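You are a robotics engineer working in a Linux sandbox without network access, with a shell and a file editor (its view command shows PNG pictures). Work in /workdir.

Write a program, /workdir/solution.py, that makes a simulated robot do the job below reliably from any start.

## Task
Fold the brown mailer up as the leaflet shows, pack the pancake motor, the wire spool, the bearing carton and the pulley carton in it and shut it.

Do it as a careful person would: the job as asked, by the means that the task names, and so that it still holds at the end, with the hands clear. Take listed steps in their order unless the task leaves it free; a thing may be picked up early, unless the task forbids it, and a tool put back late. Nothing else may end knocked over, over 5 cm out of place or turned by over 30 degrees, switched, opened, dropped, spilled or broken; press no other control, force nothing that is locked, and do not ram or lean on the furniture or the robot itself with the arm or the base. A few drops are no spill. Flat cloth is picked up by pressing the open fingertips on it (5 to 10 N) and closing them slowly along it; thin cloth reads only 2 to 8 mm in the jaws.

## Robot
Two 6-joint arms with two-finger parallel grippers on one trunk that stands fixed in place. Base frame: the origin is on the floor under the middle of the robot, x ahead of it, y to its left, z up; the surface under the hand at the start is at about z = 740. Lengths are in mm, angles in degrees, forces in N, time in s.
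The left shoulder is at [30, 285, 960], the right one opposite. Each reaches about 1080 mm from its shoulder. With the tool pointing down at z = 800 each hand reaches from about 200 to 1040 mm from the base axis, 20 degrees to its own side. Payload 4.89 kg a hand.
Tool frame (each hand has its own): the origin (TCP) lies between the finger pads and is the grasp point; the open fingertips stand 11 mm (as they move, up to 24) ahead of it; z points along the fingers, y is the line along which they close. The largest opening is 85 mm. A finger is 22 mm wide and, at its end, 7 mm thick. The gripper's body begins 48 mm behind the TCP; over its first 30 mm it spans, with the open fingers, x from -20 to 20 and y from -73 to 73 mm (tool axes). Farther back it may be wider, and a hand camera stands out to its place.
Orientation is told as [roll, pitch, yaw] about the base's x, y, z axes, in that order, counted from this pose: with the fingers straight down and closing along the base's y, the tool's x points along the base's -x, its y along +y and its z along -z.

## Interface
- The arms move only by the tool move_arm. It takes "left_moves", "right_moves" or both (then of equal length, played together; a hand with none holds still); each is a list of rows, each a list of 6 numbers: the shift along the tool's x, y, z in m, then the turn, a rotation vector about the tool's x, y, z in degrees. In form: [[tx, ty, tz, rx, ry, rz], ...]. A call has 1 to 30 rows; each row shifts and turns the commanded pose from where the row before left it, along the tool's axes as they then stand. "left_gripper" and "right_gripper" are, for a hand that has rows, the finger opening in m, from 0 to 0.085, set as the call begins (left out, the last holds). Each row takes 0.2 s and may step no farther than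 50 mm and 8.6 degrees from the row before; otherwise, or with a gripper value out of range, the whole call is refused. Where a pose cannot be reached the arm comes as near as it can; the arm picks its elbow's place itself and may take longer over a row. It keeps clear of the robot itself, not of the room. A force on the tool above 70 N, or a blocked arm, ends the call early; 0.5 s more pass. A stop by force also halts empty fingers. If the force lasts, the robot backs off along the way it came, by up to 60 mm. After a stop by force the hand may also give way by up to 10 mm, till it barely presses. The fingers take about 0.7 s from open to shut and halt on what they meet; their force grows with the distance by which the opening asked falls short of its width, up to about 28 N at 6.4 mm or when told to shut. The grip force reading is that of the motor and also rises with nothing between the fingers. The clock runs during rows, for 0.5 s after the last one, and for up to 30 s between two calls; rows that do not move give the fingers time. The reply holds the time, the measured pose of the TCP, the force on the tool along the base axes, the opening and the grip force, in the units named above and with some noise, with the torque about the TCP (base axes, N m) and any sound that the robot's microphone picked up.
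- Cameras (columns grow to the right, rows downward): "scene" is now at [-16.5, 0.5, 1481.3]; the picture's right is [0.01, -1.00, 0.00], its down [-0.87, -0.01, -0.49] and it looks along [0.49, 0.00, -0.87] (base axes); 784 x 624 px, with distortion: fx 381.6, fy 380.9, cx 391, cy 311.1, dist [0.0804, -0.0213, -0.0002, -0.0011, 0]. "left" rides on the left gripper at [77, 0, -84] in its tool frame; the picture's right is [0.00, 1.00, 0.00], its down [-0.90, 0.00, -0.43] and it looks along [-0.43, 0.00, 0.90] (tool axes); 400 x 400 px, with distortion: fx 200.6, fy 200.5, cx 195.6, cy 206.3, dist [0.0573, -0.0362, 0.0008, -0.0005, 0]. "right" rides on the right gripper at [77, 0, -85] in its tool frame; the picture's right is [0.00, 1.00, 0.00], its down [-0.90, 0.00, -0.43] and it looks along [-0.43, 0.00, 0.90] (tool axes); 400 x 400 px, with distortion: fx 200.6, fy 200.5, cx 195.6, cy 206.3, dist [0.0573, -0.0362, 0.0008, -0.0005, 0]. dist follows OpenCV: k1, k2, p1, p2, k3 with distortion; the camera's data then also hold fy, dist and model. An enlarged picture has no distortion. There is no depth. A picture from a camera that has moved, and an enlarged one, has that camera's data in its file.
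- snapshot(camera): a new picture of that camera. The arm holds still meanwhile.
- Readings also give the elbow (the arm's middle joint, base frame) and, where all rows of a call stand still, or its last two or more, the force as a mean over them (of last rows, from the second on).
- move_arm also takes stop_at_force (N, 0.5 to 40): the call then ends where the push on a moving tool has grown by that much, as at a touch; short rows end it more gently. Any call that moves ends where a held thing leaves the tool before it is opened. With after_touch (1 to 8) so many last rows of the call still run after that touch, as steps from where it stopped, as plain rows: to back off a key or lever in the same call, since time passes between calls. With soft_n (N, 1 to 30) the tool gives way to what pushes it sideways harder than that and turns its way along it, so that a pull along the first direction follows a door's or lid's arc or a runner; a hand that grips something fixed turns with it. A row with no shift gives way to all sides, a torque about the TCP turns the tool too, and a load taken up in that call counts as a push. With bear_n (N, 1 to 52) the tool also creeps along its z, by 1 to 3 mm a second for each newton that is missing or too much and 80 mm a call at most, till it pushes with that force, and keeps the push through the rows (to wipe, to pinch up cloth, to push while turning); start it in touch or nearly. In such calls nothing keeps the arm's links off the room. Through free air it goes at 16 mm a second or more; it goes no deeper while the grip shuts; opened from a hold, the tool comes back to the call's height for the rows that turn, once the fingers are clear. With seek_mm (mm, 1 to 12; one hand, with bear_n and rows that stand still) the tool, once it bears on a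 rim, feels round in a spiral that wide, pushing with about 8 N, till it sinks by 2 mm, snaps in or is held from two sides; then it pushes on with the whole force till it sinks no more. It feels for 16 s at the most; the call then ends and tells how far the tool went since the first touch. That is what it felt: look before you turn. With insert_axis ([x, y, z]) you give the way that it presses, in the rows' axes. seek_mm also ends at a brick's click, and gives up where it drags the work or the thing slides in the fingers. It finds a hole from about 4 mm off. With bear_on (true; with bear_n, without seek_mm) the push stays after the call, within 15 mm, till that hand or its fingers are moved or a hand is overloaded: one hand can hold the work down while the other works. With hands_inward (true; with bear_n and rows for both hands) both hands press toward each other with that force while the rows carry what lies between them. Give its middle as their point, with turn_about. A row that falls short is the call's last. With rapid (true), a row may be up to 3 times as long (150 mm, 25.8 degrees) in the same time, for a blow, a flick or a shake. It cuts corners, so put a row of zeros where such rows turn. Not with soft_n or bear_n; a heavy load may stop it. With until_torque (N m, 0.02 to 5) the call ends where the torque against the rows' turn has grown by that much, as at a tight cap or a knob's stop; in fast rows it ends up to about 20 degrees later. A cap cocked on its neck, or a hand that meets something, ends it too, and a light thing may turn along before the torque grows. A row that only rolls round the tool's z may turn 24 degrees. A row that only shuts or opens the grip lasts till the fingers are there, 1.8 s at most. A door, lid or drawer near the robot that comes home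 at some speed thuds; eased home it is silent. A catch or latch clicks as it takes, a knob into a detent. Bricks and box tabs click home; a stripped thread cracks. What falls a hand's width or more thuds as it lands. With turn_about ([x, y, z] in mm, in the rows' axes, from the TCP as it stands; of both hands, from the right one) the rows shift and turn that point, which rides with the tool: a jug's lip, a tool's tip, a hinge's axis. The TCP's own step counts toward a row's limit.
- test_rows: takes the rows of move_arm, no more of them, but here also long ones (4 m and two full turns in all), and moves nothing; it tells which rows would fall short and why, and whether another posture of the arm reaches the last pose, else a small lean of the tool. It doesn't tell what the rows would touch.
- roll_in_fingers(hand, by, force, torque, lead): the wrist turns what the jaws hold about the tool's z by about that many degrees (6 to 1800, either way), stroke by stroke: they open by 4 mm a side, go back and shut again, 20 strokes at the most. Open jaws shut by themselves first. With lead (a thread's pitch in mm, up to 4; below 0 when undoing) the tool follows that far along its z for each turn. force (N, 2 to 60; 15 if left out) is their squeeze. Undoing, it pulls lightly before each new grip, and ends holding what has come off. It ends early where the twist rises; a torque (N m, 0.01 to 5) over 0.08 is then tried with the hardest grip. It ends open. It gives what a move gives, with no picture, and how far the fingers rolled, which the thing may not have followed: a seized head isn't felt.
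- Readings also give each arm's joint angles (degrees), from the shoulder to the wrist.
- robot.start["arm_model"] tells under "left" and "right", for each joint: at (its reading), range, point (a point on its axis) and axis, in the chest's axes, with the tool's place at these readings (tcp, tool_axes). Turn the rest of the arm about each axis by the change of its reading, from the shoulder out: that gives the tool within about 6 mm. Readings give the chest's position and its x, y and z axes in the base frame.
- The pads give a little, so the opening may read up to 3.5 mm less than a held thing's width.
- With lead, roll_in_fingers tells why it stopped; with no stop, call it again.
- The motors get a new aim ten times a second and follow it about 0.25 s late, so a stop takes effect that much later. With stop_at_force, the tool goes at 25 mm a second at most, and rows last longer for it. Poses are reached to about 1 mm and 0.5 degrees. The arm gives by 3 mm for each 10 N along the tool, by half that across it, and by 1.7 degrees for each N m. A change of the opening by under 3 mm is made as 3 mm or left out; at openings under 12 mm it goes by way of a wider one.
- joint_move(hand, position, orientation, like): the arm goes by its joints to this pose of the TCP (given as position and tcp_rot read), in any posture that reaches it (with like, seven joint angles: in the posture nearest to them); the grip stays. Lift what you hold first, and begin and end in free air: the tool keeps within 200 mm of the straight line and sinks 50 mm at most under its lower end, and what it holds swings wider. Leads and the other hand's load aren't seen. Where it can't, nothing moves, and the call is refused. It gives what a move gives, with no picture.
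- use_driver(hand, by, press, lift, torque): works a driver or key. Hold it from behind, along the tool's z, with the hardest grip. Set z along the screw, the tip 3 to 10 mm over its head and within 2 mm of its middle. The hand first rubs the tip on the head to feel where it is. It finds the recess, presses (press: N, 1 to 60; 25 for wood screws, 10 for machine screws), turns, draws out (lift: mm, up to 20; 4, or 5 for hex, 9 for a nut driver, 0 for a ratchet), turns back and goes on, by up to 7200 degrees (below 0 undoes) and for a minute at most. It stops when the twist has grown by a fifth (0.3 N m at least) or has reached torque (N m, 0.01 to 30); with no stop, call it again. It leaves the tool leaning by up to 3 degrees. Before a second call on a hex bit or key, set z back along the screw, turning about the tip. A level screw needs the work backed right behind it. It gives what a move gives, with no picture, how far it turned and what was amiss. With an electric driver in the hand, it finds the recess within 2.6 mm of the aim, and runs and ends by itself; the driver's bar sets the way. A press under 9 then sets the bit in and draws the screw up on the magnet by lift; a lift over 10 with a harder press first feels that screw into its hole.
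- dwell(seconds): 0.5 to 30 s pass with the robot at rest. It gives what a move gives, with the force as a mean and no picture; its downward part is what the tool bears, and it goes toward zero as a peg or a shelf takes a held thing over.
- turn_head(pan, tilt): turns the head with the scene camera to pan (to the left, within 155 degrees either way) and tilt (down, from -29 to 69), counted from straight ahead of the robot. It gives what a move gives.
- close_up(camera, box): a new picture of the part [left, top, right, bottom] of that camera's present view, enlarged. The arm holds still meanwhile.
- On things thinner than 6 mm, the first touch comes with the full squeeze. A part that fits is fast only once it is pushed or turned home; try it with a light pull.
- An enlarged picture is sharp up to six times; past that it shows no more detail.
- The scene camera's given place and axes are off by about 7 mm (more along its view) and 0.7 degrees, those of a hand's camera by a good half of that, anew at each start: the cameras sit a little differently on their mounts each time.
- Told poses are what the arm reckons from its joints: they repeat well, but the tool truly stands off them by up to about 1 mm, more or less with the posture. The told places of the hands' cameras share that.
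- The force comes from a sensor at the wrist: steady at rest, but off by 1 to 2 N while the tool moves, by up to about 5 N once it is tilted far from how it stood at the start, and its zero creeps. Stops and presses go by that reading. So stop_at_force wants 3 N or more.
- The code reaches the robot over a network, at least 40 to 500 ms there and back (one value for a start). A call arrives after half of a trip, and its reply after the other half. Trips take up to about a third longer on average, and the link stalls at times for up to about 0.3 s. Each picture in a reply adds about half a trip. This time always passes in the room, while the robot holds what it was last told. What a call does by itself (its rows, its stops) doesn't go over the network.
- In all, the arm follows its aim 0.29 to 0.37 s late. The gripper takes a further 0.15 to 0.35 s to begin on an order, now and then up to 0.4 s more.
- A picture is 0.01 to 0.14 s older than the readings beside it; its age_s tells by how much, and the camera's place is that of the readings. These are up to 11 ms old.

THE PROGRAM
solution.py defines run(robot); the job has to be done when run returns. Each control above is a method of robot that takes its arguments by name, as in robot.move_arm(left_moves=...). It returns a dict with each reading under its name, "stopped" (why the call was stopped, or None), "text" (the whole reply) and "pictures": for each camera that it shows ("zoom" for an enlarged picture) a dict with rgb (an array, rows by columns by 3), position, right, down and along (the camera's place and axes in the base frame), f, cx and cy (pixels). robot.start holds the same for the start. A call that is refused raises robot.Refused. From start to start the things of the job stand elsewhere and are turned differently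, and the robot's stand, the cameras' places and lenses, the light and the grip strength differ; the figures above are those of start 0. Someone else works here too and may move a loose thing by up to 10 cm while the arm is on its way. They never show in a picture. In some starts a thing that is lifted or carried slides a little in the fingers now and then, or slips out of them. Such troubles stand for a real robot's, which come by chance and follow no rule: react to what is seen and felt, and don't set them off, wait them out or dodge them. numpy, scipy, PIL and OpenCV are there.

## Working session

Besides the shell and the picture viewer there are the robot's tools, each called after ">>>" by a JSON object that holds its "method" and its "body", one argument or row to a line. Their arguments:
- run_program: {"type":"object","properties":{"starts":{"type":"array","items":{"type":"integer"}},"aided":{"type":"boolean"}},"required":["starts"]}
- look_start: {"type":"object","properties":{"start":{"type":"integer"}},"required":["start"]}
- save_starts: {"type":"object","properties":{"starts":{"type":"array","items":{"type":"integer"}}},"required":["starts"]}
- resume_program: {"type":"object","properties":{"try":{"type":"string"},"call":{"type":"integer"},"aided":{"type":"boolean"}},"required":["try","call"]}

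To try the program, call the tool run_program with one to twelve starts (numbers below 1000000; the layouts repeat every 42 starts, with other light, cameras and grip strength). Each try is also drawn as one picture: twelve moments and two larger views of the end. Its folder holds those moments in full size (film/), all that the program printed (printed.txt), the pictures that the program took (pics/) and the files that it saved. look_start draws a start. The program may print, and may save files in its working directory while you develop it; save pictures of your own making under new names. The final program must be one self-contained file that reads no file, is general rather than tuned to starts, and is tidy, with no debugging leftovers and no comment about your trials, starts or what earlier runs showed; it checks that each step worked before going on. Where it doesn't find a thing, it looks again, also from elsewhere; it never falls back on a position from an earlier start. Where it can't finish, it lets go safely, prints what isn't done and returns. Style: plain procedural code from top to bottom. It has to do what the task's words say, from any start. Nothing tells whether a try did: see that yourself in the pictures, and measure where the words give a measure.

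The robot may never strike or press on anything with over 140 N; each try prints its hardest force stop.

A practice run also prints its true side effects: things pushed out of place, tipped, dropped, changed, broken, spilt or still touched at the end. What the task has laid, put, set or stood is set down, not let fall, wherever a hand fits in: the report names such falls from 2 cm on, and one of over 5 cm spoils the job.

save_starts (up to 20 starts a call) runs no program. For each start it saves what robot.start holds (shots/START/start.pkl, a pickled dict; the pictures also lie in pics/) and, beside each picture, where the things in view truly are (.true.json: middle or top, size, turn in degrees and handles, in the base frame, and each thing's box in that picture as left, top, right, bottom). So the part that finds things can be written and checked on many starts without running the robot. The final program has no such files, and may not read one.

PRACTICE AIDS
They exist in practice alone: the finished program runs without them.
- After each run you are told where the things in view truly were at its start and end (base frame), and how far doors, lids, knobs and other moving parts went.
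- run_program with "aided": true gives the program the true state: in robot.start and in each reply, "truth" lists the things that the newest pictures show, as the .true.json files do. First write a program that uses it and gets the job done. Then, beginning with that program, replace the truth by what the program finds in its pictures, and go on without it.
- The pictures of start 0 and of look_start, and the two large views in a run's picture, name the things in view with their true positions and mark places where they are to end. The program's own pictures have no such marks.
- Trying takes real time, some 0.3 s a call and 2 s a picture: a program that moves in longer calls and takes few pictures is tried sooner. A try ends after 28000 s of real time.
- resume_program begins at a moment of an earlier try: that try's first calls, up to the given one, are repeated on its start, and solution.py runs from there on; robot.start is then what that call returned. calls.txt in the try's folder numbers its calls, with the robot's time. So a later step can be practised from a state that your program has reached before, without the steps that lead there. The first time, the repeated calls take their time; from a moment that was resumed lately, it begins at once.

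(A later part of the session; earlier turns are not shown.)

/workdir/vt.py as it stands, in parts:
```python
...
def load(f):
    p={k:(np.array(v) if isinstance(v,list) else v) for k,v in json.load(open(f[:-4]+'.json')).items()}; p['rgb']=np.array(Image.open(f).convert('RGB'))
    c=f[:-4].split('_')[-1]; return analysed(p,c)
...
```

```bash
cd /workdir && cat m2.py
```

```text
# ---------------------------------------------------------------- folding

def hold(hand, point, cam, lean, newton=38, above=(0, 0, 100), top=3):
    """Press the mailer down with the shut fingers, after a last look at it."""
    def touch():
        return at((*point, top + bulge((0, 0, -1), cam, lean)), cam, lean)

    go({hand: moved(touch(), above)}, {hand: 0})
    if above[2] >= 70:
        look(hand)
    go({hand: [moved(touch(), above), moved(touch(), (0, 0, 6))]})
    idle = force(hand)
    c, s = cs(lean[1])
    give = -vec(*(cs(lean[0]) * s * c * .13), .3 * c * c + .17 * s * s)  # the arm's, per newton
    S['holder'] = hand, point
    go({hand: moved(touch(), give * newton)}, step=5)
    for _ in range(2):
        lacking = newton - (force(hand) - idle)[2]
        if lacking > 5:
            shift(hand, give * lacking, step=5)
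    require(newton - 15 < (force(hand) - idle)[2] < newton + 20, 'the hand did not come down on the mailer')


def meet_edge(hand, finger, length, out, newton):
    """Set a finger on the table beside a flat flap and press its pad against the edge.

    Gives the force reading in free air and the distance from the crease at which the pad presses as asked.
    """
    go({hand: [finger(0, length + 8, behind=-70), finger(0, length + 8, behind=-5)]})
    idle = force(hand)
    go({hand: finger(0, length + 6, behind=2.8)}, step=3)
    depth = 2.8 - np.clip(((force(hand) - idle)[2] - 2) / 3.2, -.7, 2)
    radius, lacking = length, 6
    for _ in range(6):
        radius -= np.clip(lacking / 2.8, -2.5, 2.5)
        go({hand: finger(0, radius, behind=depth)}, step=3)
        lacking = newton - (force(hand) - idle)[:2] @ cs(out)
        if abs(lacking) < 2:
            break
    require(lacking < 5, 'the finger missed the edge of the flap')
    return idle, radius


def lift(hand, crease, out, length, cam):
    """Raise a flat flap by rubbing a pad up its edge, then hook the fingertip under it.

    Gives the function that places this fingertip by the flap's angle and the distance from its crease.
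    """
    def finger(angle, radius, behind=2, lower=0):
        return at(arc(crease, out, angle, radius, behind) - (0, 0, lower), cam, (out, 4.5), pad(cam, out, 60))

    go({hand: finger(0, length + 8, -90)}, {hand: 60})
    look(hand)
    idle, radius = meet_edge(hand, finger, length, out, 12.5)
    for angle in (10, 20, 30, 40):
        go({hand: [finger(angle - 5, radius), finger(angle, radius)]}, step=5)
        push = (force(hand) - idle) @ vec(*(cs(out) * cs(angle)[0]), cs(angle)[1])
        if push < 2:
            break
        radius += np.clip((push - 12.5) / 3.5, -2, 2)
    require(angle == 40, 'the pad slipped off the edge of the flap')
    go({hand: [finger(angle, length + 6), finger(angle / 2, length + 10), finger(0, length + 8, 0)]}, step=20)
    go({hand: [finger(a, length - 3, 1.5, 9) for a in (12, 24, 36, 48, 60)] + [finger(70, length - 3, 1.5, 15)]}, step=9)
    return finger


def pinch(hand):
    go({}, {hand: 0}, wait=3)
    require(1.5 < gap(hand) < 8, 'the fingers missed the card')


def front_in_reach(margin):
    """Whether a finger gets in front of the front flap, with this margin to the robot's chest."""
    x, y = at((50, -134, 0), 0)[:2]
    return x > 210 + margin and y < 200 - margin


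def slide_blank():
    """If the front flap lies too near the robot, slide the blank with open fingers astride each wing."""
    def astride(hand, w, frame=None):
        return at((125 * SIDE[hand], 170, w), -90 + 90 * SIDE[hand], spot=(0, 0, tip(80)), frame=frame)

    if front_in_reach(10):
        return
    go({hand: astride(hand, 110) for hand in HANDS}, dict.fromkeys(HANDS, 80))
    look(R)
    go({hand: [astride(hand, 110), astride(hand, 7)] for hand in HANDS})
    idle = {hand: force(hand) for hand in HANDS}
    go({hand: astride(hand, -1.5) for hand in HANDS}, step=3)
    depth = {hand: -1.5 + np.clip(((force(hand) - idle[hand])[2] - 6) / 3.2, -1.5, 2) for hand in HANDS}
    frames = [(*FLAT[:2], yaw) for yaw in np.linspace(S['box']['yaw'], FLAT[2], 7)]
    go({hand: [astride(hand, depth[hand])] + [astride(hand, depth[hand], frame) for frame in frames] for hand in HANDS}, step=12)
    S['box'].update(zip(('x', 'y', 'yaw'), FLAT))
    go({hand: moved(S['cmd'][hand], (0, 0, 110)) for hand in HANDS})
    look(R)
    require(front_in_reach(0), 'the blank did not follow the fingers')


def fold_front():
    def pusher(angle):
        upright = arc((50, -56.5), -90, angle, 58, 1.5) - (0, 0, 12)
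        return at(upright if angle <= 90 else arc((50, -56.5), -90, angle, 46, 1.5), 0, (0, 6), flank(0, 90))

    S['doubts'] = {'front': (0, 100)}
    park(R)
    hold(L, (-25, 20), -180, (110, 25))
    if S['box']['front'] < 25:
        finger = lift(R, (35, -56.5), -90, 58, 0)
        go({R: [finger(45, 58, 1.5, 9), finger(20, 68, 1.5), finger(20, 68, 1.5, -50)]}, step=30)
    go({R: [moved(pusher(28), (0, -14, 50)), moved(pusher(28), (0, -14, 0))]}, {R: 0})
    go({R: [pusher(angle) for angle in np.linspace(28, 174, 13)]}, step=14)
    dwell(6)
    go({R: [pusher(angle) for angle in (150, 125, 100, 80)] + [moved(pusher(80), (0, -5, 60))]})
    shift(L, (0, 0, 100))
    S['holder'] = None
    park(L)
    expect({'front': 91}, 4)
    expect({'left front ear': -44, 'right front ear': -44}, 10)
    go({R: at((35, -56.5, 130), 0)}, {R: 40})
    verify(R, 80, 'the front wall did not stay up')


def carry(goal):
    """Slide the mailer by its front wall to a place on the table."""
    S['doubts'] = {}
    if S['holder']:
        let_go()
    go({R: at((35, -56.5, 130), 0)}, {R: 40})
    look(R)
    go({R: [at((35, -56.5, 90), 0), at((35, -56.5, 28), 0)]})
    pinch(R)
    shift(R, (0, 0, 2))
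    go({R: [at((35, -56.5, w), 0, frame=goal) for w in (30, 28)]}, step=20)
    S['box'].update(zip(('x', 'y', 'yaw'), goal))
    go({}, {R: 40}, wait=2)
    go({R: at((35, -56.5, 130), 0)})
    look(R)
    require(np.all(np.abs(np.subtract(box_frame(), goal)) < (15, 15, 7)), 'the mailer slid from the fingers')


def raise_lid():
    """Take the tuck flap and pull the lid and the back wall up by it."""
    def by_tuck(angle):
        return at(arc((-15, 56.5), 90, angle, 167.5 - 4.5 * min(1, angle / 25)) + (0, 0, 20), -180)

    hold(R, (30, 135), 0, (-50, 27))
    lift(L, (-15, 224), 90, 52, -180)
    go({L: at((-15, 224, 21.5), -180)}, {L: 0}, step=6, wait=2)
    pinch(L)
    shift(R, (0, 0, 50))
    go({R: at((10, 20, 80), -60, (-75, 20))})
    hold(R, (10, -16), -90, (-75, 18), above=(0, 0, 40))
    go({L: [by_tuck(angle) for angle in np.linspace(8, 89, 8)]}, step=15)
    dwell(4)
    held = gap(L) > 1.5
    go({L: [by_tuck(70), by_tuck(50)]}, step=25)
    go({}, {L: 60}, wait=2)
    shift(L, (0, 0, 45))
    require(held, 'the tuck flap slid from the fingers')


def fold_back():
    """Push the back wall far over from behind; the holding hand bends the lid back on the way."""
    def behind(v, w, lean):
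        return at((-5, v, w), -180, (90, lean), flank(-180, -90))

    def pusher(angle):
        return behind(*arc((0, 56.5), 90, angle, 49, 1.5)[1:], 48)

    S['doubts'] = {'back': (0, 100)}
    if S['box']['back'] < 50:
        raise_lid()
    else:
        hold(R, (10, -16), -90, (-75, 18))
    go({L: [behind(215, 195, 10), behind(205, 130, 30), behind(150, 55, 48), behind(112, 28, 48)]}, {L: 0})
    go({L: [pusher(angle) for angle in range(38, 147, 12)]}, step=12)
    go({L: [pusher(angle) for angle in (156, 166, 177)]}, step=5)
    dwell(6)
    go({L: [pusher(angle) for angle in (150, 125, 100, 75)] + [behind(150, 60, 45), behind(200, 100, 40)]}, step=25)
    go({R: [moved(S['cmd'][R], (3, -8, 40)), moved(S['cmd'][R], (40, -20, 90)), at((120, -30, 150), -60, (-30, 10))]}, step=25)
    S['holder'] = None
    go({L: at((-140, 190, 220), -150, (120, 25)), R: at((60, -70, 150), 0)}, {R: 40})
    expect({'back': 92}, 4)
    expect({'lid': -39, 'tuck': 9}, 6)
    expect({'left back ear': -42, 'right back ear': -42}, 10)
    verify(R, 84, 'the back wall did not stay up')


def hold_base(hand, other):
    """Unless this hand does so already, let it hold the base down in the box while the other goes to a pose."""
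    su = SIDE[hand]
    if S['holder'] == (hand, (45 * su, 0)):
        return
    if S['holder']:
        shift(S['holder'][0], (0, 0, 120))
    go({OTHER[hand]: other, hand: at((55 * su, 0, 130), -90 + 90 * su, (90 - 90 * su, 10))})
    hold(hand, (45 * su, 0), -90 + 90 * su, (90 - 90 * su, 14), above=(0, 0, 120))


def sweep_ear(hand, sv):
    su = SIDE[hand]

    def finger(angle, back=0, raised=False):
        c, s = cs(angle)
        along, inward = vec(su * c, -sv * s, 0), vec(-su * s, -sv * c, 0)
        toward = su * (np.interp(angle, (-60, 20), (54, 45) if sv > 0 else (36, 30))), sv * np.interp(angle, (-50, 10, 150), (-6, 2, -16))
        lean = np.degrees(np.arctan2(toward[1], toward[0])), np.hypot(*toward)
        crease = vec(su * np.interp(angle, (-62, -10), (108, 90)), sv * 57.5, np.interp(angle, (0, 80, 155), (14, 23, 13)) if raised else 13)
        return at(crease + 38 * along - (1.5 + bulge(inward, -90, lean)) * inward, -90, lean, (0, 0, 24 + back))

    go({hand: [moved(finger(-62, back), (0, 16 if sv > 0 else -12, 0)) for back in (75, 0)] + [finger(-62)]}, {hand: 0})
    go({hand: [finger(angle, raised=True) for angle in np.linspace(-50, 155, 15)]}, step=14)
    dwell(5)
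    go({hand: [finger(angle) for angle in (130, 105, 80, 65)] + [finger(65, 110)]}, step=25)


def fold_ears(hand):
    su = SIDE[hand]
    S['doubts'] = {hand + ' back ear': (-48, 88), hand + ' front ear': (-48, 88)}
    hold_base(OTHER[hand], at((220 * su, 105, 120), -100, (90 - 90 * su, 45)))
    sweep_ear(hand, 1)
    sweep_ear(hand, -1)
    expect(dict.fromkeys(S['doubts'], 88))
    go({hand: at((190 * su, 0, 120), -90)}, {hand: 50})
    verify(hand, 60, 'an ear did not stay in')


def side_pad(hand, point, lean, opening=50):
    """The pose with the outer finger's pad at a point (distance from the middle, ..., height) beside the box."""
    su = SIDE[hand]
    return at((su * point[0], 0, point[-1]), -90, (90 - 90 * su, lean), pad(-90, 90 - 90 * su, opening))


def raise_side(hand):
    """Lift a side flap's end, scoop the flap upright and start the crease at the top of its wall."""
    su, length = SIDE[hand], 120.2

    def flap(angle, radius, lean=4.5, behind=2):
        return side_pad(hand, arc((93.3, 0), 0, angle, radius, behind), lean)

    def end(angle, more=0):
        return side_pad(hand, arc((155, 0), 0, angle, radius - 61.7 + more, 2), 4.5 + angle / 3)

    def top(angle, distance, lean):
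        return side_pad(hand, arc((93.3, 0), 0, angle, distance, 1.5) + (0, 0, 58), lean)

    S['doubts'] = {hand + ' outer': (0, 80)}
    hold_base(OTHER[hand], at((215 * su, 0, 110), -90))
    go({hand: flap(0, length + 8, behind=-90)}, {hand: 50})
    _, radius = meet_edge(hand, flap, length, 90 - 90 * su, 9)
    go({hand: [end(angle, -angle / 30) for angle in range(7, 43, 7)]}, step=5, wait=5)
    go({hand: [end(36, 3), end(28, 10), flap(3, length + 10, 15), flap(0, length + 8, 20, -1.5)]}, step=15)
    go({hand: [flap(0, radius, 24, -2), flap(5, radius - 2, 36), flap(12, radius - 5, 48)]}, step=6)
    go({hand: [flap(20, radius - 8, 52), flap(30, radius - 16, 52)]}, step=8)
    go({hand: [flap(45, 92, 50), flap(65, 84, 45), flap(80, 82, 45), flap(93, 82, 45)]}, step=12)
    go({hand: [top(110, 25, 40), top(130, 26, 30), top(150, 27, 15), top(170, 29, 2)]}, step=7)
    dwell(3)
    go({hand: [top(150, 28, 10), top(120, 32, 20), flap(75, 92, 30), flap(60, 100, 35), side_pad(hand, (175, 125), 45)]}, step=20)
    expect({hand + ' outer': 52, hand + ' top': 30, hand + ' inner': 10}, 6)
    verify(hand, 35, 'the side flap did not come up')


def roll_side(hand):
    """Roll the inner wall over the ears between the two fingers, then press its tabs into their slots."""
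    su, walls = SIDE[hand], (hand + ' outer', hand + ' top', hand + ' inner')

    def fingers(u, w, lean, opening=40):
        return side_pad(hand, (u, w), lean, opening)

    S['doubts'], S['clicks'] = {hand + ' outer': (30, 90)}, 0
    hold_base(OTHER[hand], fingers(190, 125, 45))
    go({hand: [fingers(190, 80, 55), fingers(175, 45, 60)]}, {hand: 40})
    go({hand: [fingers(130, 45, 60), fingers(110, 45, 60), fingers(95, 45, 58)]}, step=12)
    go({hand: [fingers(94, 44, 25), fingers(94, 40, 10), fingers(94.5, 30, 0)]}, step=6)
    expect(dict(zip(walls, (89.5, 60, 90))), 15)
    go({hand: fingers(94.5, 16, 0, 27)}, {hand: 27}, step=6)
    shift(OTHER[hand], (0, 0, 8))  # lightly held, the box can centre itself between the fingers
    go({hand: fingers(94.8, 18, 0, 21)}, {hand: 21})
    go({hand: fingers(94.8, 20, 0, 15)}, {hand: 15})
    go({hand: [fingers(94.8, 22, 0, 9), fingers(94.8, 24, 0, 9)]}, {hand: 0}, wait=2)
    require(gap(hand) < 12, 'the inner wall jammed')
    go({hand: fingers(94.8, 8, 0, 9)}, step=4)
    go({}, {hand: 30}, wait=1)
    go({hand: [at((su * 88, 0, 100), -90), at((su * 130, 0, 140), -90)]})
    verify(hand, 80, 'the tabs missed their slots')
    go({hand: at((su * 88, 0, 70), -90)}, {hand: 0}, wait=2)
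    for depth in (49, 42):
        go({hand: at((su * 88, 0, depth), -90)}, step=4, wait=3)
        if S['clicks'] > 1:
            break
    go({hand: [at((su * 88, 0, 100), -90), at((su * 130, 0, 140), -90)]})
    require(S['clicks'], 'the tabs did not click in')
    expect(dict(zip(walls, (89.5, 93, 87))))


# ---------------------------------------------------------------- packing

# name: height, place in the box, camera's side, height of the fingertips, lean toward the front
ITEMS = {
    'wire spool': (18, (6, 24), -90, 6, 16),
    'bearing carton': (18, (6, -21), -90, 6, 0),
    'pancake motor': (27, (-45, 0), 0, 10, 0),
    'pulley carton': (20, (51, 0), 0, 9, 0),
}


def contours(mask):
    return cv2.findContours(mask.astype(np.uint8), cv2.RETR_EXTERNAL, cv2.CHAIN_APPROX_NONE)[0]


def filled(contour):
    return cv2.fillPoly(np.zeros((400, 400), np.uint8), [contour], 1)


def bodies(view):
    """Masks of the things on the mat or the board in a hand camera's view; a carton's comes with its name."""
    red, blue, lit = view['red'], view['blue'], view['light'] > .25
    rest = (~view['mat'] & ~view['card'] & lit).astype(np.uint8)
    found = []
    for name, colour in (('bearing carton', (blue > .33) & (red < .1)), ('pulley carton', (red + blue < -.22) & (red > .1))):
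        for contour in contours(cv2.morphologyEx(colour.astype(np.uint8), cv2.MORPH_CLOSE, np.ones((3, 3)))):
            body = filled(cv2.convexHull(contour))
            if np.sum(body & colour) > 40:
                found.append((name, body))
                rest[cv2.dilate(body, np.ones((3, 3))) > 0] = 0
    rest = cv2.morphologyEx(cv2.morphologyEx(rest, cv2.MORPH_CLOSE, np.ones((3, 3))), cv2.MORPH_OPEN, np.ones((5, 5)))
    for body in map(filled, contours(rest)):  # things that touch are parted at the neck between them
        depth = cv2.distanceTransform(body, cv2.DIST_L2, 5)
        _, parts = cv2.distanceTransformWithLabels((depth < .75 * depth.max()).astype(np.uint8), cv2.DIST_L2, 5)
        found += [(None, body & (parts == part)) for part in np.unique(parts[body > 0])]
    return found


def spot_items(view):
    """The spares that a hand's camera shows in full, by name: frame along the long side, footprint, height of the floor."""
    found = {}
    for name, body in bodies(view):
        hull = cv2.convexHull(cv2.findNonZero(body))
        columns, rows = hull[:, 0].T
        if hull.min() < 1 or columns.max() > 398 or np.any(rows > np.where(abs(columns - 196) < 58, 330, 228)):
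            continue
        around = cv2.dilate(body, np.ones((25, 25))) > body
        outline = unproject(view, hull, TABLE + 28).astype(np.float32)
        least = 14 if name else 24
        if np.mean(((view['red'] > .6) & (view['blue'] > 0))[filled(hull) > 0]) > .05 and not name:
            name, least = 'wire spool', 14
        elif not name:
            name = 'wire spool' if cv2.contourArea(outline) < .87 * np.prod(cv2.minAreaRect(outline)[1]) else 'pancake motor'
        floor = 0 if view['card'][around].mean() < .3 else 3 if in_box(outline.mean(axis=0)) else 9
        middle, size, yaw = cv2.minAreaRect(unproject(view, hull, TABLE + floor + ITEMS[name][0]).astype(np.float32))
        if 26 < max(size) < 66 and min(size) > least and body.sum() > .85 * filled(hull).sum():
            found[name] = (*middle, yaw + 90 * (size[1] > size[0])), sorted(size, reverse=True), floor
    return found


def in_box(point):
    return np.all(np.abs(local(vec(*point, 0))[:2]) < (86, 56))


def overhead(point, heading, height=150):
    """The pose that has the right hand's camera straight above a point."""
    return vec(*(vec(*point) - 77 * cs(heading)), TABLE + height - 55, heading, 0, 0)


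def find_item(name):
    """Look for a spare from several places; gives a view of it from straight above and what that shows of it."""
    for spot in ((310, -180), (360, -30), (290, -280), (440, -200), (420, 190), (250, -80)):
        go({R: overhead(spot, -180, 250)}, {R: 85}, wait=1)
        for attempt in range(4):
            view = picture(R)
            item = spot_items(view).get(name)
            if not item:
                break
            x, y, yaw = item[0]
            if attempt and np.hypot(*(view['position'][:2] - (x, y))) < 12:
                return view, item
            go({R: overhead((x, y), wrapped(yaw, -180, 90), 160)})
    raise RuntimeError(f'the {name} was not seen')


def room(view, frame, width, floor):
    """How much of the places beside a spare, where the fingers would come down, is bare."""
    points = [at((side * (width / 2 + out), across, floor + 12), 0, spot=(0, 0, 0), frame=frame)[:3]
              for side in (-1, 1) for out in (7, 13, 19, 25) for across in (-14, -5, 5, 14)]
    return sample(view['mat'] | view['card'], project(view, points)).mean()


def grasp(name, point, cam, frame=None):
    """The pose that has the fingertips round a spare at a point."""
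    return at(point, cam, (-90, ITEMS[name][4]), (0, 0, tip(45)), frame=frame)


def lower(pose):
    """Lower the right hand gently to a pose; gives the height above it at which something stopped the hand."""
    go({R: pose}, step=12, gently=True)
    return S['cmd'][R][2] - pose[2]


def take(name, view, item):
    """Lift a spare, by the ends of its long side if there is room for the fingers; tells whether it is held so."""
    (x, y, yaw), size, floor = item
    depth, oblong = ITEMS[name][3], size[1] < .85 * size[0]
    if not oblong:
        yaw = -90 if name == 'wire spool' else wrapped(yaw, -90, 90)
    turns = (0, 90, 45, 135) if name == 'wire spool' and not oblong else (0, 90)
    grips = [((x, y, wrapped(yaw + turn, -90, 180)), size[turn == 90]) for turn in turns]
    frame, width = max(grips, key=lambda grip: min(room(view, *grip, floor), .96))
    go({R: [grasp(name, (0, 0, floor + w), -90, frame) for w in (65, 48)]})
    again = spot_items(picture(R)).get(name)
    require(again and np.hypot(again[0][0] - x, again[0][1] - y) < 11, 'it is no longer where it was')
    go({}, {R: width + 17}, wait=1)
    require(lower(grasp(name, (0, 0, floor + depth), -90, frame)) < 5, 'a finger came down on something')
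    go({}, {R: width - 11}, wait=2)
    require(abs(gap(R) - width) < 5, 'the fingers missed it')
    S['load'] = gap(R)
    go({R: grasp(name, (0, 0, depth + (72 if in_box((x, y)) else 45)), -90, frame)})
    return width == size[0] or not oblong


def set_aside():
    """Set what the right hand holds down on the table beside the box."""
    pose = S['cmd'][R].copy()
    if in_box(pose[:2]):
        pose[2] = TABLE + 105
    aside = vec(*at((172, -10, 0), 0)[:2], *pose[2:])
    go({R: [pose, aside]})
    lower(vec(*aside[:2], TABLE + 20, *aside[3:]))
    S['load'] = None
    go({}, {R: gap(R) + 12}, wait=2)
    shift(R, (0, 0, 70))


def pack(name):
    height, place, cam, depth, _ = ITEMS[name]
    later = [item[1] for item in list(ITEMS.values())[list(ITEMS).index(name) + 1:]]
    S['doubts'] = {}
    go({L: at((-200, -30, 150), -180, (180, 20)), R: at((200, -20, 150), -60)}, {L: 85})
    view, item = find_item(name)
    if in_box(item[0][:2]) and all(np.hypot(*(local(vec(*item[0]))[:2] - other)) > 42 for other in later):
        return
    if not take(name, view, item):
        set_aside()
        require(take(name, *find_item(name)), 'there is no room to take it by its ends')
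    go({R: grasp(name, (185, -10, S['cmd'][R][2] - TABLE - tip(45)), cam)})
    look(L)
    go({R: [grasp(name, point, cam) for point in ((160, -10, depth + 74), (*place, depth + 74), (*place, depth + 45))]})
    require(loaded(), 'it slipped from the fingers')
    require(lower(grasp(name, (*place, depth + 2.5), cam)) < 9, 'it came down on something')
    S['load'] = None
    go({}, {R: gap(R) + 7}, wait=2)
    go({R: grasp(name, (*place, 110), cam)}, step=25)
    view = picture(R)
    top = np.array([at((place[0] + du, place[1] + dv, 3 + height), 0, spot=(0, 0, 0))[:3] for du in (-6, 0, 6) for dv in (-6, 0, 6)])
    require(sample(view['card'], project(view, top)).mean() < .5, 'it does not lie at its place')


# ---------------------------------------------------------------- shutting

def on_tuck(hand, opening, bend, distance):
    """The pose that has the tuck flap between the fingers, so far from its crease."""
    su, tilt = SIDE[hand], 90 - opening + bend
    point = on_lid(-45 * su, 109.5, 0, opening) + distance * vec(0, -cs(tilt)[1], cs(tilt)[0])
    return at(point, -90 + 90 * su, (90 - 90 * su, 22), tilt=tilt)


def hold_lid(hand):
    """Hold the open lid by its tuck flap, unless this hand does so already."""
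    if S['holder'] == (hand, 'lid'):
        return
    opening, bend = 180 - S['box']['back'] - S['box']['lid'], S['box']['tuck']
    go({hand: [on_tuck(hand, opening, bend, distance) for distance in (110, 75)]}, {hand: 70})
    go({hand: on_tuck(hand, opening, bend, 14)}, step=25)
    pinch(hand)
    go({hand: on_tuck(hand, HELD, 6, 12)}, step=6)
    expect({'lid': 90 - HELD, 'tuck': 6}, 5)
    S['holder'] = hand, 'lid'


def hold_wall():
    """Hold the box by pressing on its right wall, unless the right hand does so already."""
    if S['holder'] != (R, (97.8, -15)):
        hold(R, (97.8, -15), 0, (0, 26), 28, (30, 0, 70), 54)


def fold_wing(hand):
    su, holder = SIDE[hand], OTHER[hand]
    lean = 90 - 90 * su, 68

    def finger(angle, back=0):
        c, s = cs(angle)
        along, inward = (on_lid(u, 0, n, HELD) - on_lid(0, 0, 0, HELD) for u, n in ((su * c, s), (-su * s, c)))
        point = on_lid(su * 82, 60, 0, HELD) + 36 * along - (1.5 + bulge(inward, -90, lean, 90 - HELD)) * inward
        return at(point, -90, lean, (0, 0, 24 + back), 90 - HELD)

    S['doubts'] = {hand + ' wing': (0, 100)}
    go({holder: at((-150 * su, 90, 310), -90 - 90 * su, (90 + 90 * su, 22))})
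    go({hand: at((250 * su, 90, 200), -90, (lean[0], 55))})
    hold_lid(holder)
    go({hand: [finger(-20, 90), finger(-20)]}, {hand: 0})
    go({hand: [finger(angle) for angle in np.linspace(-8, 156, 15)]}, step=12)
    dwell(6)
    go({hand: [finger(angle) for angle in (140, 115, 90, 75)] + [finger(75, 90)]}, step=25)
    expect({hand + ' wing': 96})
    verify(hand, 60, 'the wing did not stay in')
    if holder == R:
        go({}, {R: 70}, wait=2)
        go({R: [on_tuck(R, HELD, 6, 110), at((150, 100, 300), 0, (0, 22))]})
        expect({'lid': -34, 'tuck': 7}, 6)
        S['holder'] = None


def fold_tuck():
    S['doubts'] = {'tuck': (0, 90)}
    hold_lid(L)
    hold_wall()
    go({L: [on_tuck(L, *angles, 14) for angles in ((118, 14), (124, 30), (130, 55), (134, 80), (134, 100), (134, 116))]}, step=12)
    dwell(5)
    held = gap(L) > 1.5
    go({L: [on_tuck(L, 130, 90, 14), on_tuck(L, 123, 64, 14)]}, step=15)
    go({}, {L: 30}, wait=2)
    go({L: on_tuck(L, 123, 64, 85)})
    expect({'lid': -32, 'tuck': 64}, 6)
    require(held, 'the tuck flap slid from the fingers')


def lower_lid():
    def finger(opening):
        return at(on_lid(0, 92, -1.5, opening), -180, (90, np.interp(opening, (40, 120), (0, 30))), flank(-180, -90))

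    S['doubts'] = {'lid': (-36, 80)}
    hold_wall()
    go({L: [at((-30, 20, 290), -180, (180, 15)), at((-20, 170, 230), -180, (120, 15)), at((0, 165, 150), -180, (90, 25))]}, {L: 0})
    go({L: [finger(opening) for opening in (135, 115, 100, 88, 80)]}, step=20)
    go({L: [finger(opening) for opening in (72, 64, 56)]}, step=8)
    go({L: [finger(opening) for opening in (48, 40, 30, 22)]}, step=15)
    dwell(4)
    go({L: [finger(35), finger(50), finger(65), moved(finger(65), (0, 15, 50))]}, step=25)
    expect({'lid': 35}, 6)
    verify(L, 15, 'the lid did not stay down')


def tuck_in():
    """With one fingertip on the lid and one on the tuck flap, steer the flap in behind the front wall; press it home."""
    def astride(opening, bend, back=0):
        tilt = 90 - opening + bend
        c, s = cs(tilt)
        point = on_lid(0, 109.5, 0, opening) + 30 * vec(0, -s, c) + 1.5 * vec(0, c, s)
        return at(point, -180, spot=pad(-180, -90, 52, back), tilt=np.degrees(np.arcsin(30 * cs(bend)[1] / 52)) - opening)

    S['doubts'] = {'lid': (20, 92), 'tuck': (50, 90)}
    hold_wall()
    go({L: astride(55, 60, 45)}, {L: 52}, wait=1)
    go({L: [astride(*angles) for angles in ((55, 60), (46, 62), (40, 70), (38, 85), (36, 100), (35, 118), (32, 120),
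                                            (26, 118), (20, 114), (15, 108))]}, step=7)
    go({L: [at((0, v, w), -180, spot=pad(-180, 90, 52)) for v, w in ((-12, 74), (-20, 66), (-22, 58))]}, step=5)
    go({L: at((0, -40, 95), -180)})
    go({}, {L: 0}, wait=2)
    go({L: at((0, -40, 54), -180)}, step=5)
    dwell(6)
    go({L: at((-20, -60, 150), -180)}, {L: 60})
    expect({'lid': 90, 'tuck': 88}, 2)
    verify(L, 80, 'the lid did not stay shut')


# ---------------------------------------------------------------- the job

STEPS = [
    ('find the mailer', find_mailer),
    ('bring the mailer within reach', slide_blank),
    ('fold the front wall up', fold_front),
    ('make room behind the mailer', carry, NEAR),
    ('fold the back wall up', fold_back),
    ('make room in front of the mailer', carry, FAR),
    ('fold the left ears in', fold_ears, L),
    ('fold the right ears in', fold_ears, R),
    ('raise the right side wall', raise_side, R),
    ('roll the right side wall in', roll_side, R),
    ('raise the left side wall', raise_side, L),
    ('roll the left side wall in', roll_side, L),
    ('bring the box within reach', carry, MIDDLE),
    *[('pack the ' + name, pack, name) for name in ITEMS],
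    ('fold the left wing in', fold_wing, L),
    ('fold the right wing in', fold_wing, R),
    ('fold the tuck flap', fold_tuck),
    ('lower the lid', lower_lid),
    ('tuck the lid in', tuck_in),
]


def begin(robot):
    S.update(robot=robot, reply=robot.start, holder=None, load=None, clicks=0, doubts={}, tint={},
             fix={camera: np.zeros(6) for camera in ('scene', *HANDS)},
             box={'x': 350, 'y': 150, 'yaw': -90, **dict.fromkeys(PANELS, 0)}, spread={'x': 10, 'y': 10, 'yaw': 4})
    S['cmd'] = {hand: measured(hand, -180) for hand in HANDS}


def let_go():
    """Set down what is carried, draw the hands back along their fingers, the holding one last, and park them."""
    if loaded():
        set_aside()
    for hand in (R, L) if S['holder'] and S['holder'][0] == L else (L, R):
        if 1.5 < gap(hand) < 50:
            go({}, {hand: gap(hand) + 12}, wait=2)
        if S['cmd'][hand][2] < PARK[hand][2] + 60:
            go({hand: S['cmd'][hand] - vec(*attitude(S['cmd'][hand])[:, 2], 0, 0, 0) * 90}, step=25)
    S['holder'] = S['load'] = None
    park(L, R)


def survey():
    """After a mishap, see from above how the mailer now stands."""
    go({R: at((60, -70, 250), -90)}, {R: 85})
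    look(R, S['doubts'])
    park(R)


def attempt(what, action, *arguments):
    try:
        action(*arguments)
        return True
    except (RuntimeError, S['robot'].Refused) as trouble:
        print(f'Trying to {what}: {trouble}.')
        return False


def run(robot):
    begin(robot)
    for number, step in enumerate(STEPS):
        for tries_left in reversed(range(TRIES)):
            if attempt(*step):
                break
            attempt('let go', let_go) or attempt('let go', let_go)
            if not tries_left:
                print('Not done: ' + '; '.join(what for what, *_ in STEPS[number:]) + '.')
                return
            if number:
                attempt('see how the mailer stands', survey)
    attempt('let go', let_go) or attempt('let go', let_go)
    print('The mailer is folded, packed and shut.')
```

```bash
cd /workdir && cat dev.py && cat vt.py && cat mk.py && cat u.py && ls runs | tail -20 && ls runs/040_start17 runs/040_start17/pics | head -80
```

```text
# ---- dev layer
import pickle, traceback
np.set_printoptions(suppress=True, precision=1, linewidth=200)
SHORT={'front wall':'front','back wall':'back','tuck flap':'tuck'}
def tname(n):
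    n=n.replace('brown mailer ',''); n=SHORT.get(n,n)
    return n.replace('lid wing','wing').replace('outer wall','outer').replace('wall top','top').replace('inner wall','inner')
def ab(n): return ''.join(w[0] for w in n.split()).upper() if ' ' in n else n
PACKS=('ws','bc','pm','pc')
class Spy:
    def __init__(s,r): s.r=r; s.start=r.start; s.Refused=r.Refused; s.truth=[]; s.log=open('moves.txt','w'); s.pics=[]
    def __getattr__(s,name):
        def f(**k):
            r=getattr(s.r,name)(**k); s.truth=r.get('truth') or s.truth
            if 'left_position' in r:
                S['reply']=r; t=f"{r['time_s']:.1f} {S.get('step')} {name[:4]}"
                for h in HANDS:
                    p=measured(h,0); t+=f" |{h[0]}{local(p[:3]+attitude(p)[:,2]*tip(r[h+'_opening']))} F{force(h)} o{gap(h):.1f}"
                ex=[l[:150] for l in r['text'].split('\n') if l.startswith(('stopped','heard')) or 'reach' in l]
                print(t,' '.join(f"{ab(tname(x['name']))}={x['now']:.0f}" for x in s.truth if abs(x.get('now',0))>1.5),' '.join(f"{ab(x['name'])}{local(vec(*x['centre']))}y{x['yaw']:.0f}t{x['tilt']:.0f}" for x in s.truth if x['name'] in ITEMS and S.get('step') in PACKS),ex or '',file=s.log,flush=True)
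                if ex: LOG('  !!',r['time_s'],ex)
            else: s.pics.append(r['text'][-120:])
            return r
        return f
OUT=open('log.txt','w')
def LOG(*a): print(*a,file=OUT,flush=True)
LOOKS=[]
_match=match
def match(view,doubts):
    prior=dict(S['box']); q,box=_match(view,doubts); T={tname(t['name']):t for t in S['robot'].truth}; m=T.get('brown mailer')
    s=f"  look#{len(S['robot'].pics)} q{q:.2f} d{vec(*[box[k]-prior[k] for k in ('x','y','yaw')])}"
    if m: s+=f" err{vec(box['x'],box['y'],box['yaw'])-(*m['centre'][:2],m['yaw'])}"
    for n in PANELS:
        if S['spread'].get(n) or n in (doubts or ()): s+=f" {ab(n)}={box[n]:.0f}"+(f"/{T[n]['now']:.0f}" if n in T else '')
    LOG(s); LOOKS.append(dict(n=len(S['robot'].pics),step=S.get('step'),prior=prior,spread=dict(S['spread']),doubts=doubts,fix=dict(S['fix']),truth=T,box=dict(box),q=q)); pickle.dump(LOOKS,open('looks.pkl','wb'))
    return q,box
_spot=spot_items
def spot_items(view):
    f=_spot(view); T={t['name']:t for t in S['robot'].truth}; s=f"  spot#{len(S['robot'].pics)}"
    for n,(fr,size,floor) in f.items():
        if S['step'][:2].upper()!=ab(n): continue
        s+=f" {vec(*size)}f{floor}"
        if n in T: s+=f"e{vec(fr[0]-T[n]['centre'][0],fr[1]-T[n]['centre'][1],0 if n=='wire spool' else wrapped(fr[2]-T[n]['yaw'],0,90))}"
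        else: s+=f"?{vec(*fr)}"
    LOG(s); return f
def mark(name):
    pickle.dump((S['reply']['time_s'],{k:v for k,v in S.items() if k not in ('robot','reply')}),open(f'mark_{name}.pkl','wb'))
SHORTS=dict(zip([s[0] for s in STEPS],globals().get('NAMES') or 'find slide front near back far earsL earsR sideR rollR sideL rollL mid ws bc pm pc wingL wingR tuck lid shut'.split()))
SEEN={}
class Until(Exception): pass
_attempt=attempt
def attempt(what,action,*a):
    n=SHORTS.get(what) or what.split()[0]
    if S.get('step')==globals().get('UNTIL','') and n in SHORTS.values() and n!=S['step']: raise Until
    SEEN[n]=SEEN.get(n,0)+1; S['step']=n; mark(n+(str(SEEN[n]) if SEEN[n]>1 else '')); LOG('==',n,round(S['reply']['time_s']))
    def f(*a):
        try: action(*a)
        except RuntimeError as e:
            LOG('  FAIL',e,[f'{t.name}:{t.lineno}' for t in traceback.extract_tb(e.__traceback__)][1:-1]); picture('scene'); raise
    r=_attempt(what,f,*a)
    if n=='find': LOG('  fix',S['fix'][L],S['fix'][R])
    return r
_run,_begin=run,begin
def begin(robot):
    _begin(robot)
    if RESUME: S.update(pickle.loads(RESUME[1])[1]); S['step']=None
def run(robot):
    if RESUME: STEPS[:]=[('',lambda:0)]*(RESUME[0]!='find')+STEPS[list(SHORTS.values()).index(RESUME[0].rstrip('23')):]; SHORTS['']='resume'
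    try: _run(Spy(robot))
    except Until: picture('scene')
import json,glob,time,sys,pickle
exec(open('/workdir/m1.py').read()); exec(open('/workdir/m2.py').read())
np.set_printoptions(suppress=True, precision=1, linewidth=200)
from PIL import Image
def reset(): S.update(tint={}, fix={c: np.zeros(6) for c in ('scene', *HANDS)})
reset()
def load(f):
    p={k:(np.array(v) if isinstance(v,list) else v) for k,v in json.load(open(f[:-4]+'.json')).items()}; p['rgb']=np.array(Image.open(f).convert('RGB'))
    c=f[:-4].split('_')[-1]; return analysed(p,c)
def pics(run): return [f for f in sorted(glob.glob(f'/workdir/runs/{run}/pics/*.png')) if '/000_' not in f]
def looks(run): return {l['n']:l for l in pickle.load(open(f'/workdir/runs/{run}/looks.pkl','rb'))}
def replay(run,n):
    l=looks(run)[n]; S.update(fix=l['fix'],box=dict(l['prior']),spread=l['spread']); return load(pics(run)[n-1]),l
def overlay(v,state,k=2,reach=2.5):
    im=cv2.resize(v['rgb'],None,fx=k,fy=k,interpolation=cv2.INTER_CUBIC)
    b=cv2.resize(silhouette(v,state),None,fx=k,fy=k,interpolation=cv2.INTER_NEAREST)
    im[(cv2.dilate(b,np.ones((3,3),np.uint8))>b)]=(0,0,255)
    pts,ow,edge,n,_=outline_matches(v,state,reach)
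    for p in edge: cv2.circle(im,tuple(np.round((p+.5)*k-.5).astype(int).tolist()),1,(255,0,0),-1)
    return im
def sheet(ims,cols,f='/workdir/tmp/s.png',w=None):
    h,w=(w,w) if w else ims[0].shape[:2]; W=np.zeros((h*((len(ims)+cols-1)//cols),w*cols,3),np.uint8)
    for i,m in enumerate(ims): W[i//cols*h:i//cols*h+h,i%cols*w:i%cols*w+w]=cv2.resize(m,(w,h),interpolation=cv2.INTER_AREA)
    Image.fromarray(W).save(f)
#!/usr/bin/env python3
"""mk.py file.py [run mark] : builds solution.py; with run+mark prints the resume call"""
import sys,glob,pickle,re
src=''.join(open('/workdir/'+f).read()+'\n' for f in sys.argv[1].split(','))
res='RESUME = None\n'
if len(sys.argv)>2:
    d=glob.glob(f'/workdir/runs/'+(sys.argv[2] if '_' in sys.argv[2] else f'{int(sys.argv[2]):03d}_*'))[0]
    b=open(f'{d}/mark_{sys.argv[3]}.pkl','rb').read();t=pickle.loads(b)[0]
    L=[l.split() for l in open(d+'/calls.txt') if l[0].isdigit()]
    c=min((l for l in L if l[3] in ('move_arm','dwell')),key=lambda l:abs(float(l[1])-t))
    print('resume',d.split('/')[-1],'call',c[0],'t',t,c[1])
    res=f'RESUME = ({sys.argv[3]!r}, {b!r})\n'
open('/workdir/solution.py','w').write(res+src)
UNTIL='slide'
033_start5
033_start7
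034_start7
035_start5
036_start12
036_start14
036_start19
036_start5
037_start14
037_start19
038_start14
038_start19
038_start2
039_start14
039_start2
039_start7
040_start0
040_start17
040_start5
040_start9
runs/040_start17:
calls.txt
film
film.png
log.txt
looks.pkl
mark_back.pkl
mark_bc.pkl
mark_bc2.pkl
mark_bc3.pkl
mark_earsL.pkl
mark_earsR.pkl
mark_far.pkl
mark_find.pkl
mark_front.pkl
mark_let.pkl
mark_let2.pkl
mark_let3.pkl
mark_mid.pkl
mark_near.pkl
mark_rollL.pkl
mark_rollR.pkl
mark_see.pkl
mark_see2.pkl
mark_sideL.pkl
mark_sideR.pkl
mark_slide.pkl
mark_ws.pkl
moves.txt
pics
printed.txt
solution.py

runs/040_start17/pics:
000_left.json
000_left.png
000_right.json
000_right.png
000_scene.json
000_scene.png
001_scene.json
001_scene.png
004_left.json
004_left.png
006_left.json
006_left.png
009_left.json
009_left.png
014_right.json
014_right.png
016_right.json
016_right.png
019_right.json
019_right.png
024_left.json
024_left.png
030_right.json
030_right.png
059_right.json
059_right.png
061_right.json
061_right.png
070_right.json
070_right.png
073_right.json
073_right.png
080_left.json
080_left.png
121_right.json
121_right.png
124_right.json
124_right.png
132_right.json
132_right.png
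135_right.json
135_right.png
152_left.json
152_left.png
156_left.json
156_left.png
```

```bash
cd /workdir; cat tmp/mv.py
```

```text
#!/usr/bin/env python3
"""mv.py RUN step hands keys [slice]"""
import re,sys,glob
d=glob.glob('/workdir/runs/'+sys.argv[1])[0]
L=[l for l in open(d+'/moves.txt') if len(l.split())>2 and re.fullmatch(sys.argv[2],l.split()[1])]
if len(sys.argv)>5: L=eval('L['+sys.argv[5]+']')
for l in L:
    t=' '.join(re.sub(r'\s+',' ',re.search(r'\|'+h+r'\[.*? o[\d.]+',l)[0]).replace('[ ','[') for h in sys.argv[3])
    its=re.findall(r'[A-Z][A-Z]\[[^\]]*\]y-?\d+t\d+',l)
    print(l.split()[0],t,' '.join(sorted(x for x in l.split() if re.match('('+sys.argv[4]+')=',x))),*[i for i in its if re.match(sys.argv[4],i)],l[l.find("['"):][:60].strip() if "['" in l else l[l.find('["'):][:60].strip() if '["' in l else '')
```

```bash
cd /workdir && grep -n -A40 '== ws' runs/040_start17/log.txt | cut -c1-200; ls runs | grep 032; grep spot runs/032_start1/log.txt | head -8; python3 -c "
import json;d=json.load(open('shots/17/pics/000_scene.true.json'));print([ (t['name'],t['centre'],t.get('yaw')) for t in (d if isinstance(d,list) else d['things']) if 'mailer' not in t['name']])"
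```

```text
39:== ws 424
40-  spot#29
41-  spot#30 [53.2 43.9]f9e[-2.   2.7  0. ]
42-  spot#31 [43.7 43.3]f9e[ 0.6 -0.1  0. ]
43-  look#32 q0.90 d[-0.4 -0.6 -0.2] err[-1.1 -0.8  0.1] front=90 back=88 lid=-33 tuck=9
44-== bc 450
45-  spot#34 [49.5 33.4]f9e[ 0.2 -0.5  0.1]
46-  spot#35 [48.4 31.8]f9e[ 0.3 -0.1 -0. ]
47-  !! 460.1 ["stopped in row 3 (right hand): the force on the tool changed by as much as was asked; the commanded pose now lies on the row's line, as far along as t"]
48-  FAIL a finger came down on something ['pack:836']
49-== let 460
50-== see 465
51-  look#37 q0.90 d[ 0.7 -0.2  0.3] err[-0.5 -1.   0.4] front=87/90 back=89 lid=-35/-37 tuck=9/10
52-== bc 473
53-  spot#38
54-  spot#39
55-  spot#40 [49.9 38. ]f9e[-2.6 -3.4 -0.1]
56-  spot#41 [48.5 32. ]f9e[-0.1 -1.  -0.5]
57-  !! 487.5 ["stopped in row 3 (right hand): the force on the tool changed by as much as was asked; the commanded pose now lies on the row's line, as far along as t"]
58-  FAIL a finger came down on something ['pack:836']
59-== let 488
60-== see 494
61-  look#43 q0.89 d[ 0.3 -0.2  0. ] err[-0.2 -1.1  0.4] front=86/90 back=89 lid=-36/-37 tuck=9/10
62-== bc 502
63-  spot#44
64-  spot#45
65-  spot#46 [49.7 38.1]f9e[-2.4 -3.   0.1]
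66-  spot#47 [48.4 31.9]f9e[-0.2 -0.9 -0.1]
67-  !! 516.0 ["stopped in row 3 (right hand): the force on the tool changed by as much as was asked; the commanded pose now lies on the row's line, as far along as t"]
68-  FAIL a finger came down on something ['pack:836']
69-== let 516
032_start1
032_start19
032_start2
032_start3
032_start4
032_start5
032_start6
032_start7
  spot#8 PM:[44.4 42.1]f9e[ 0.5 -1.6  1.4] WS:[44.8 43.2]f9e[0.6 0.5 0. ] BC:[49.8 35.7]f9e[ 2.7 -0.3 -0.3]
  spot#9 PM:[41.6 40.8]f9e[ 1.  -3.7 -0.4] WS:[44.4 43.3]f9e[1.  0.2 0. ]
  spot#11 PM:[44.5 42. ]f9e[ 0.4 -1.6  1.6] BC:[49.7 35.6]f9e[ 2.5 -0.2 -0.3]
  spot#12 PC:[47.5 28.1]f9e[1.3 3.3 0.5] BC:[48.3 32.3]f9e[ 1.1  0.2 -0.5]
  spot#14 PM:[44.1 42.2]f9e[ 0.8 -1.4  1.1] PC:[42.2 31.3]f9e[3.1 0.6 1. ]
  spot#15 PM:[41.1 40.9]f9e[-0.2  0.6 -0.1]
  spot#17
  spot#18
[('pancake motor', [401.0, -146.0, 764.0], -56.0), ('wire spool', [443.0, -209.0, 758.0], -56.0), ('bearing carton', [331.0, -193.0, 758.0], -56.0), ('pulley carton', [374.0, -256.0, 759.0], -56.0), ('spares board', [387.0, -201.0, 744.0], -56.0)]
```

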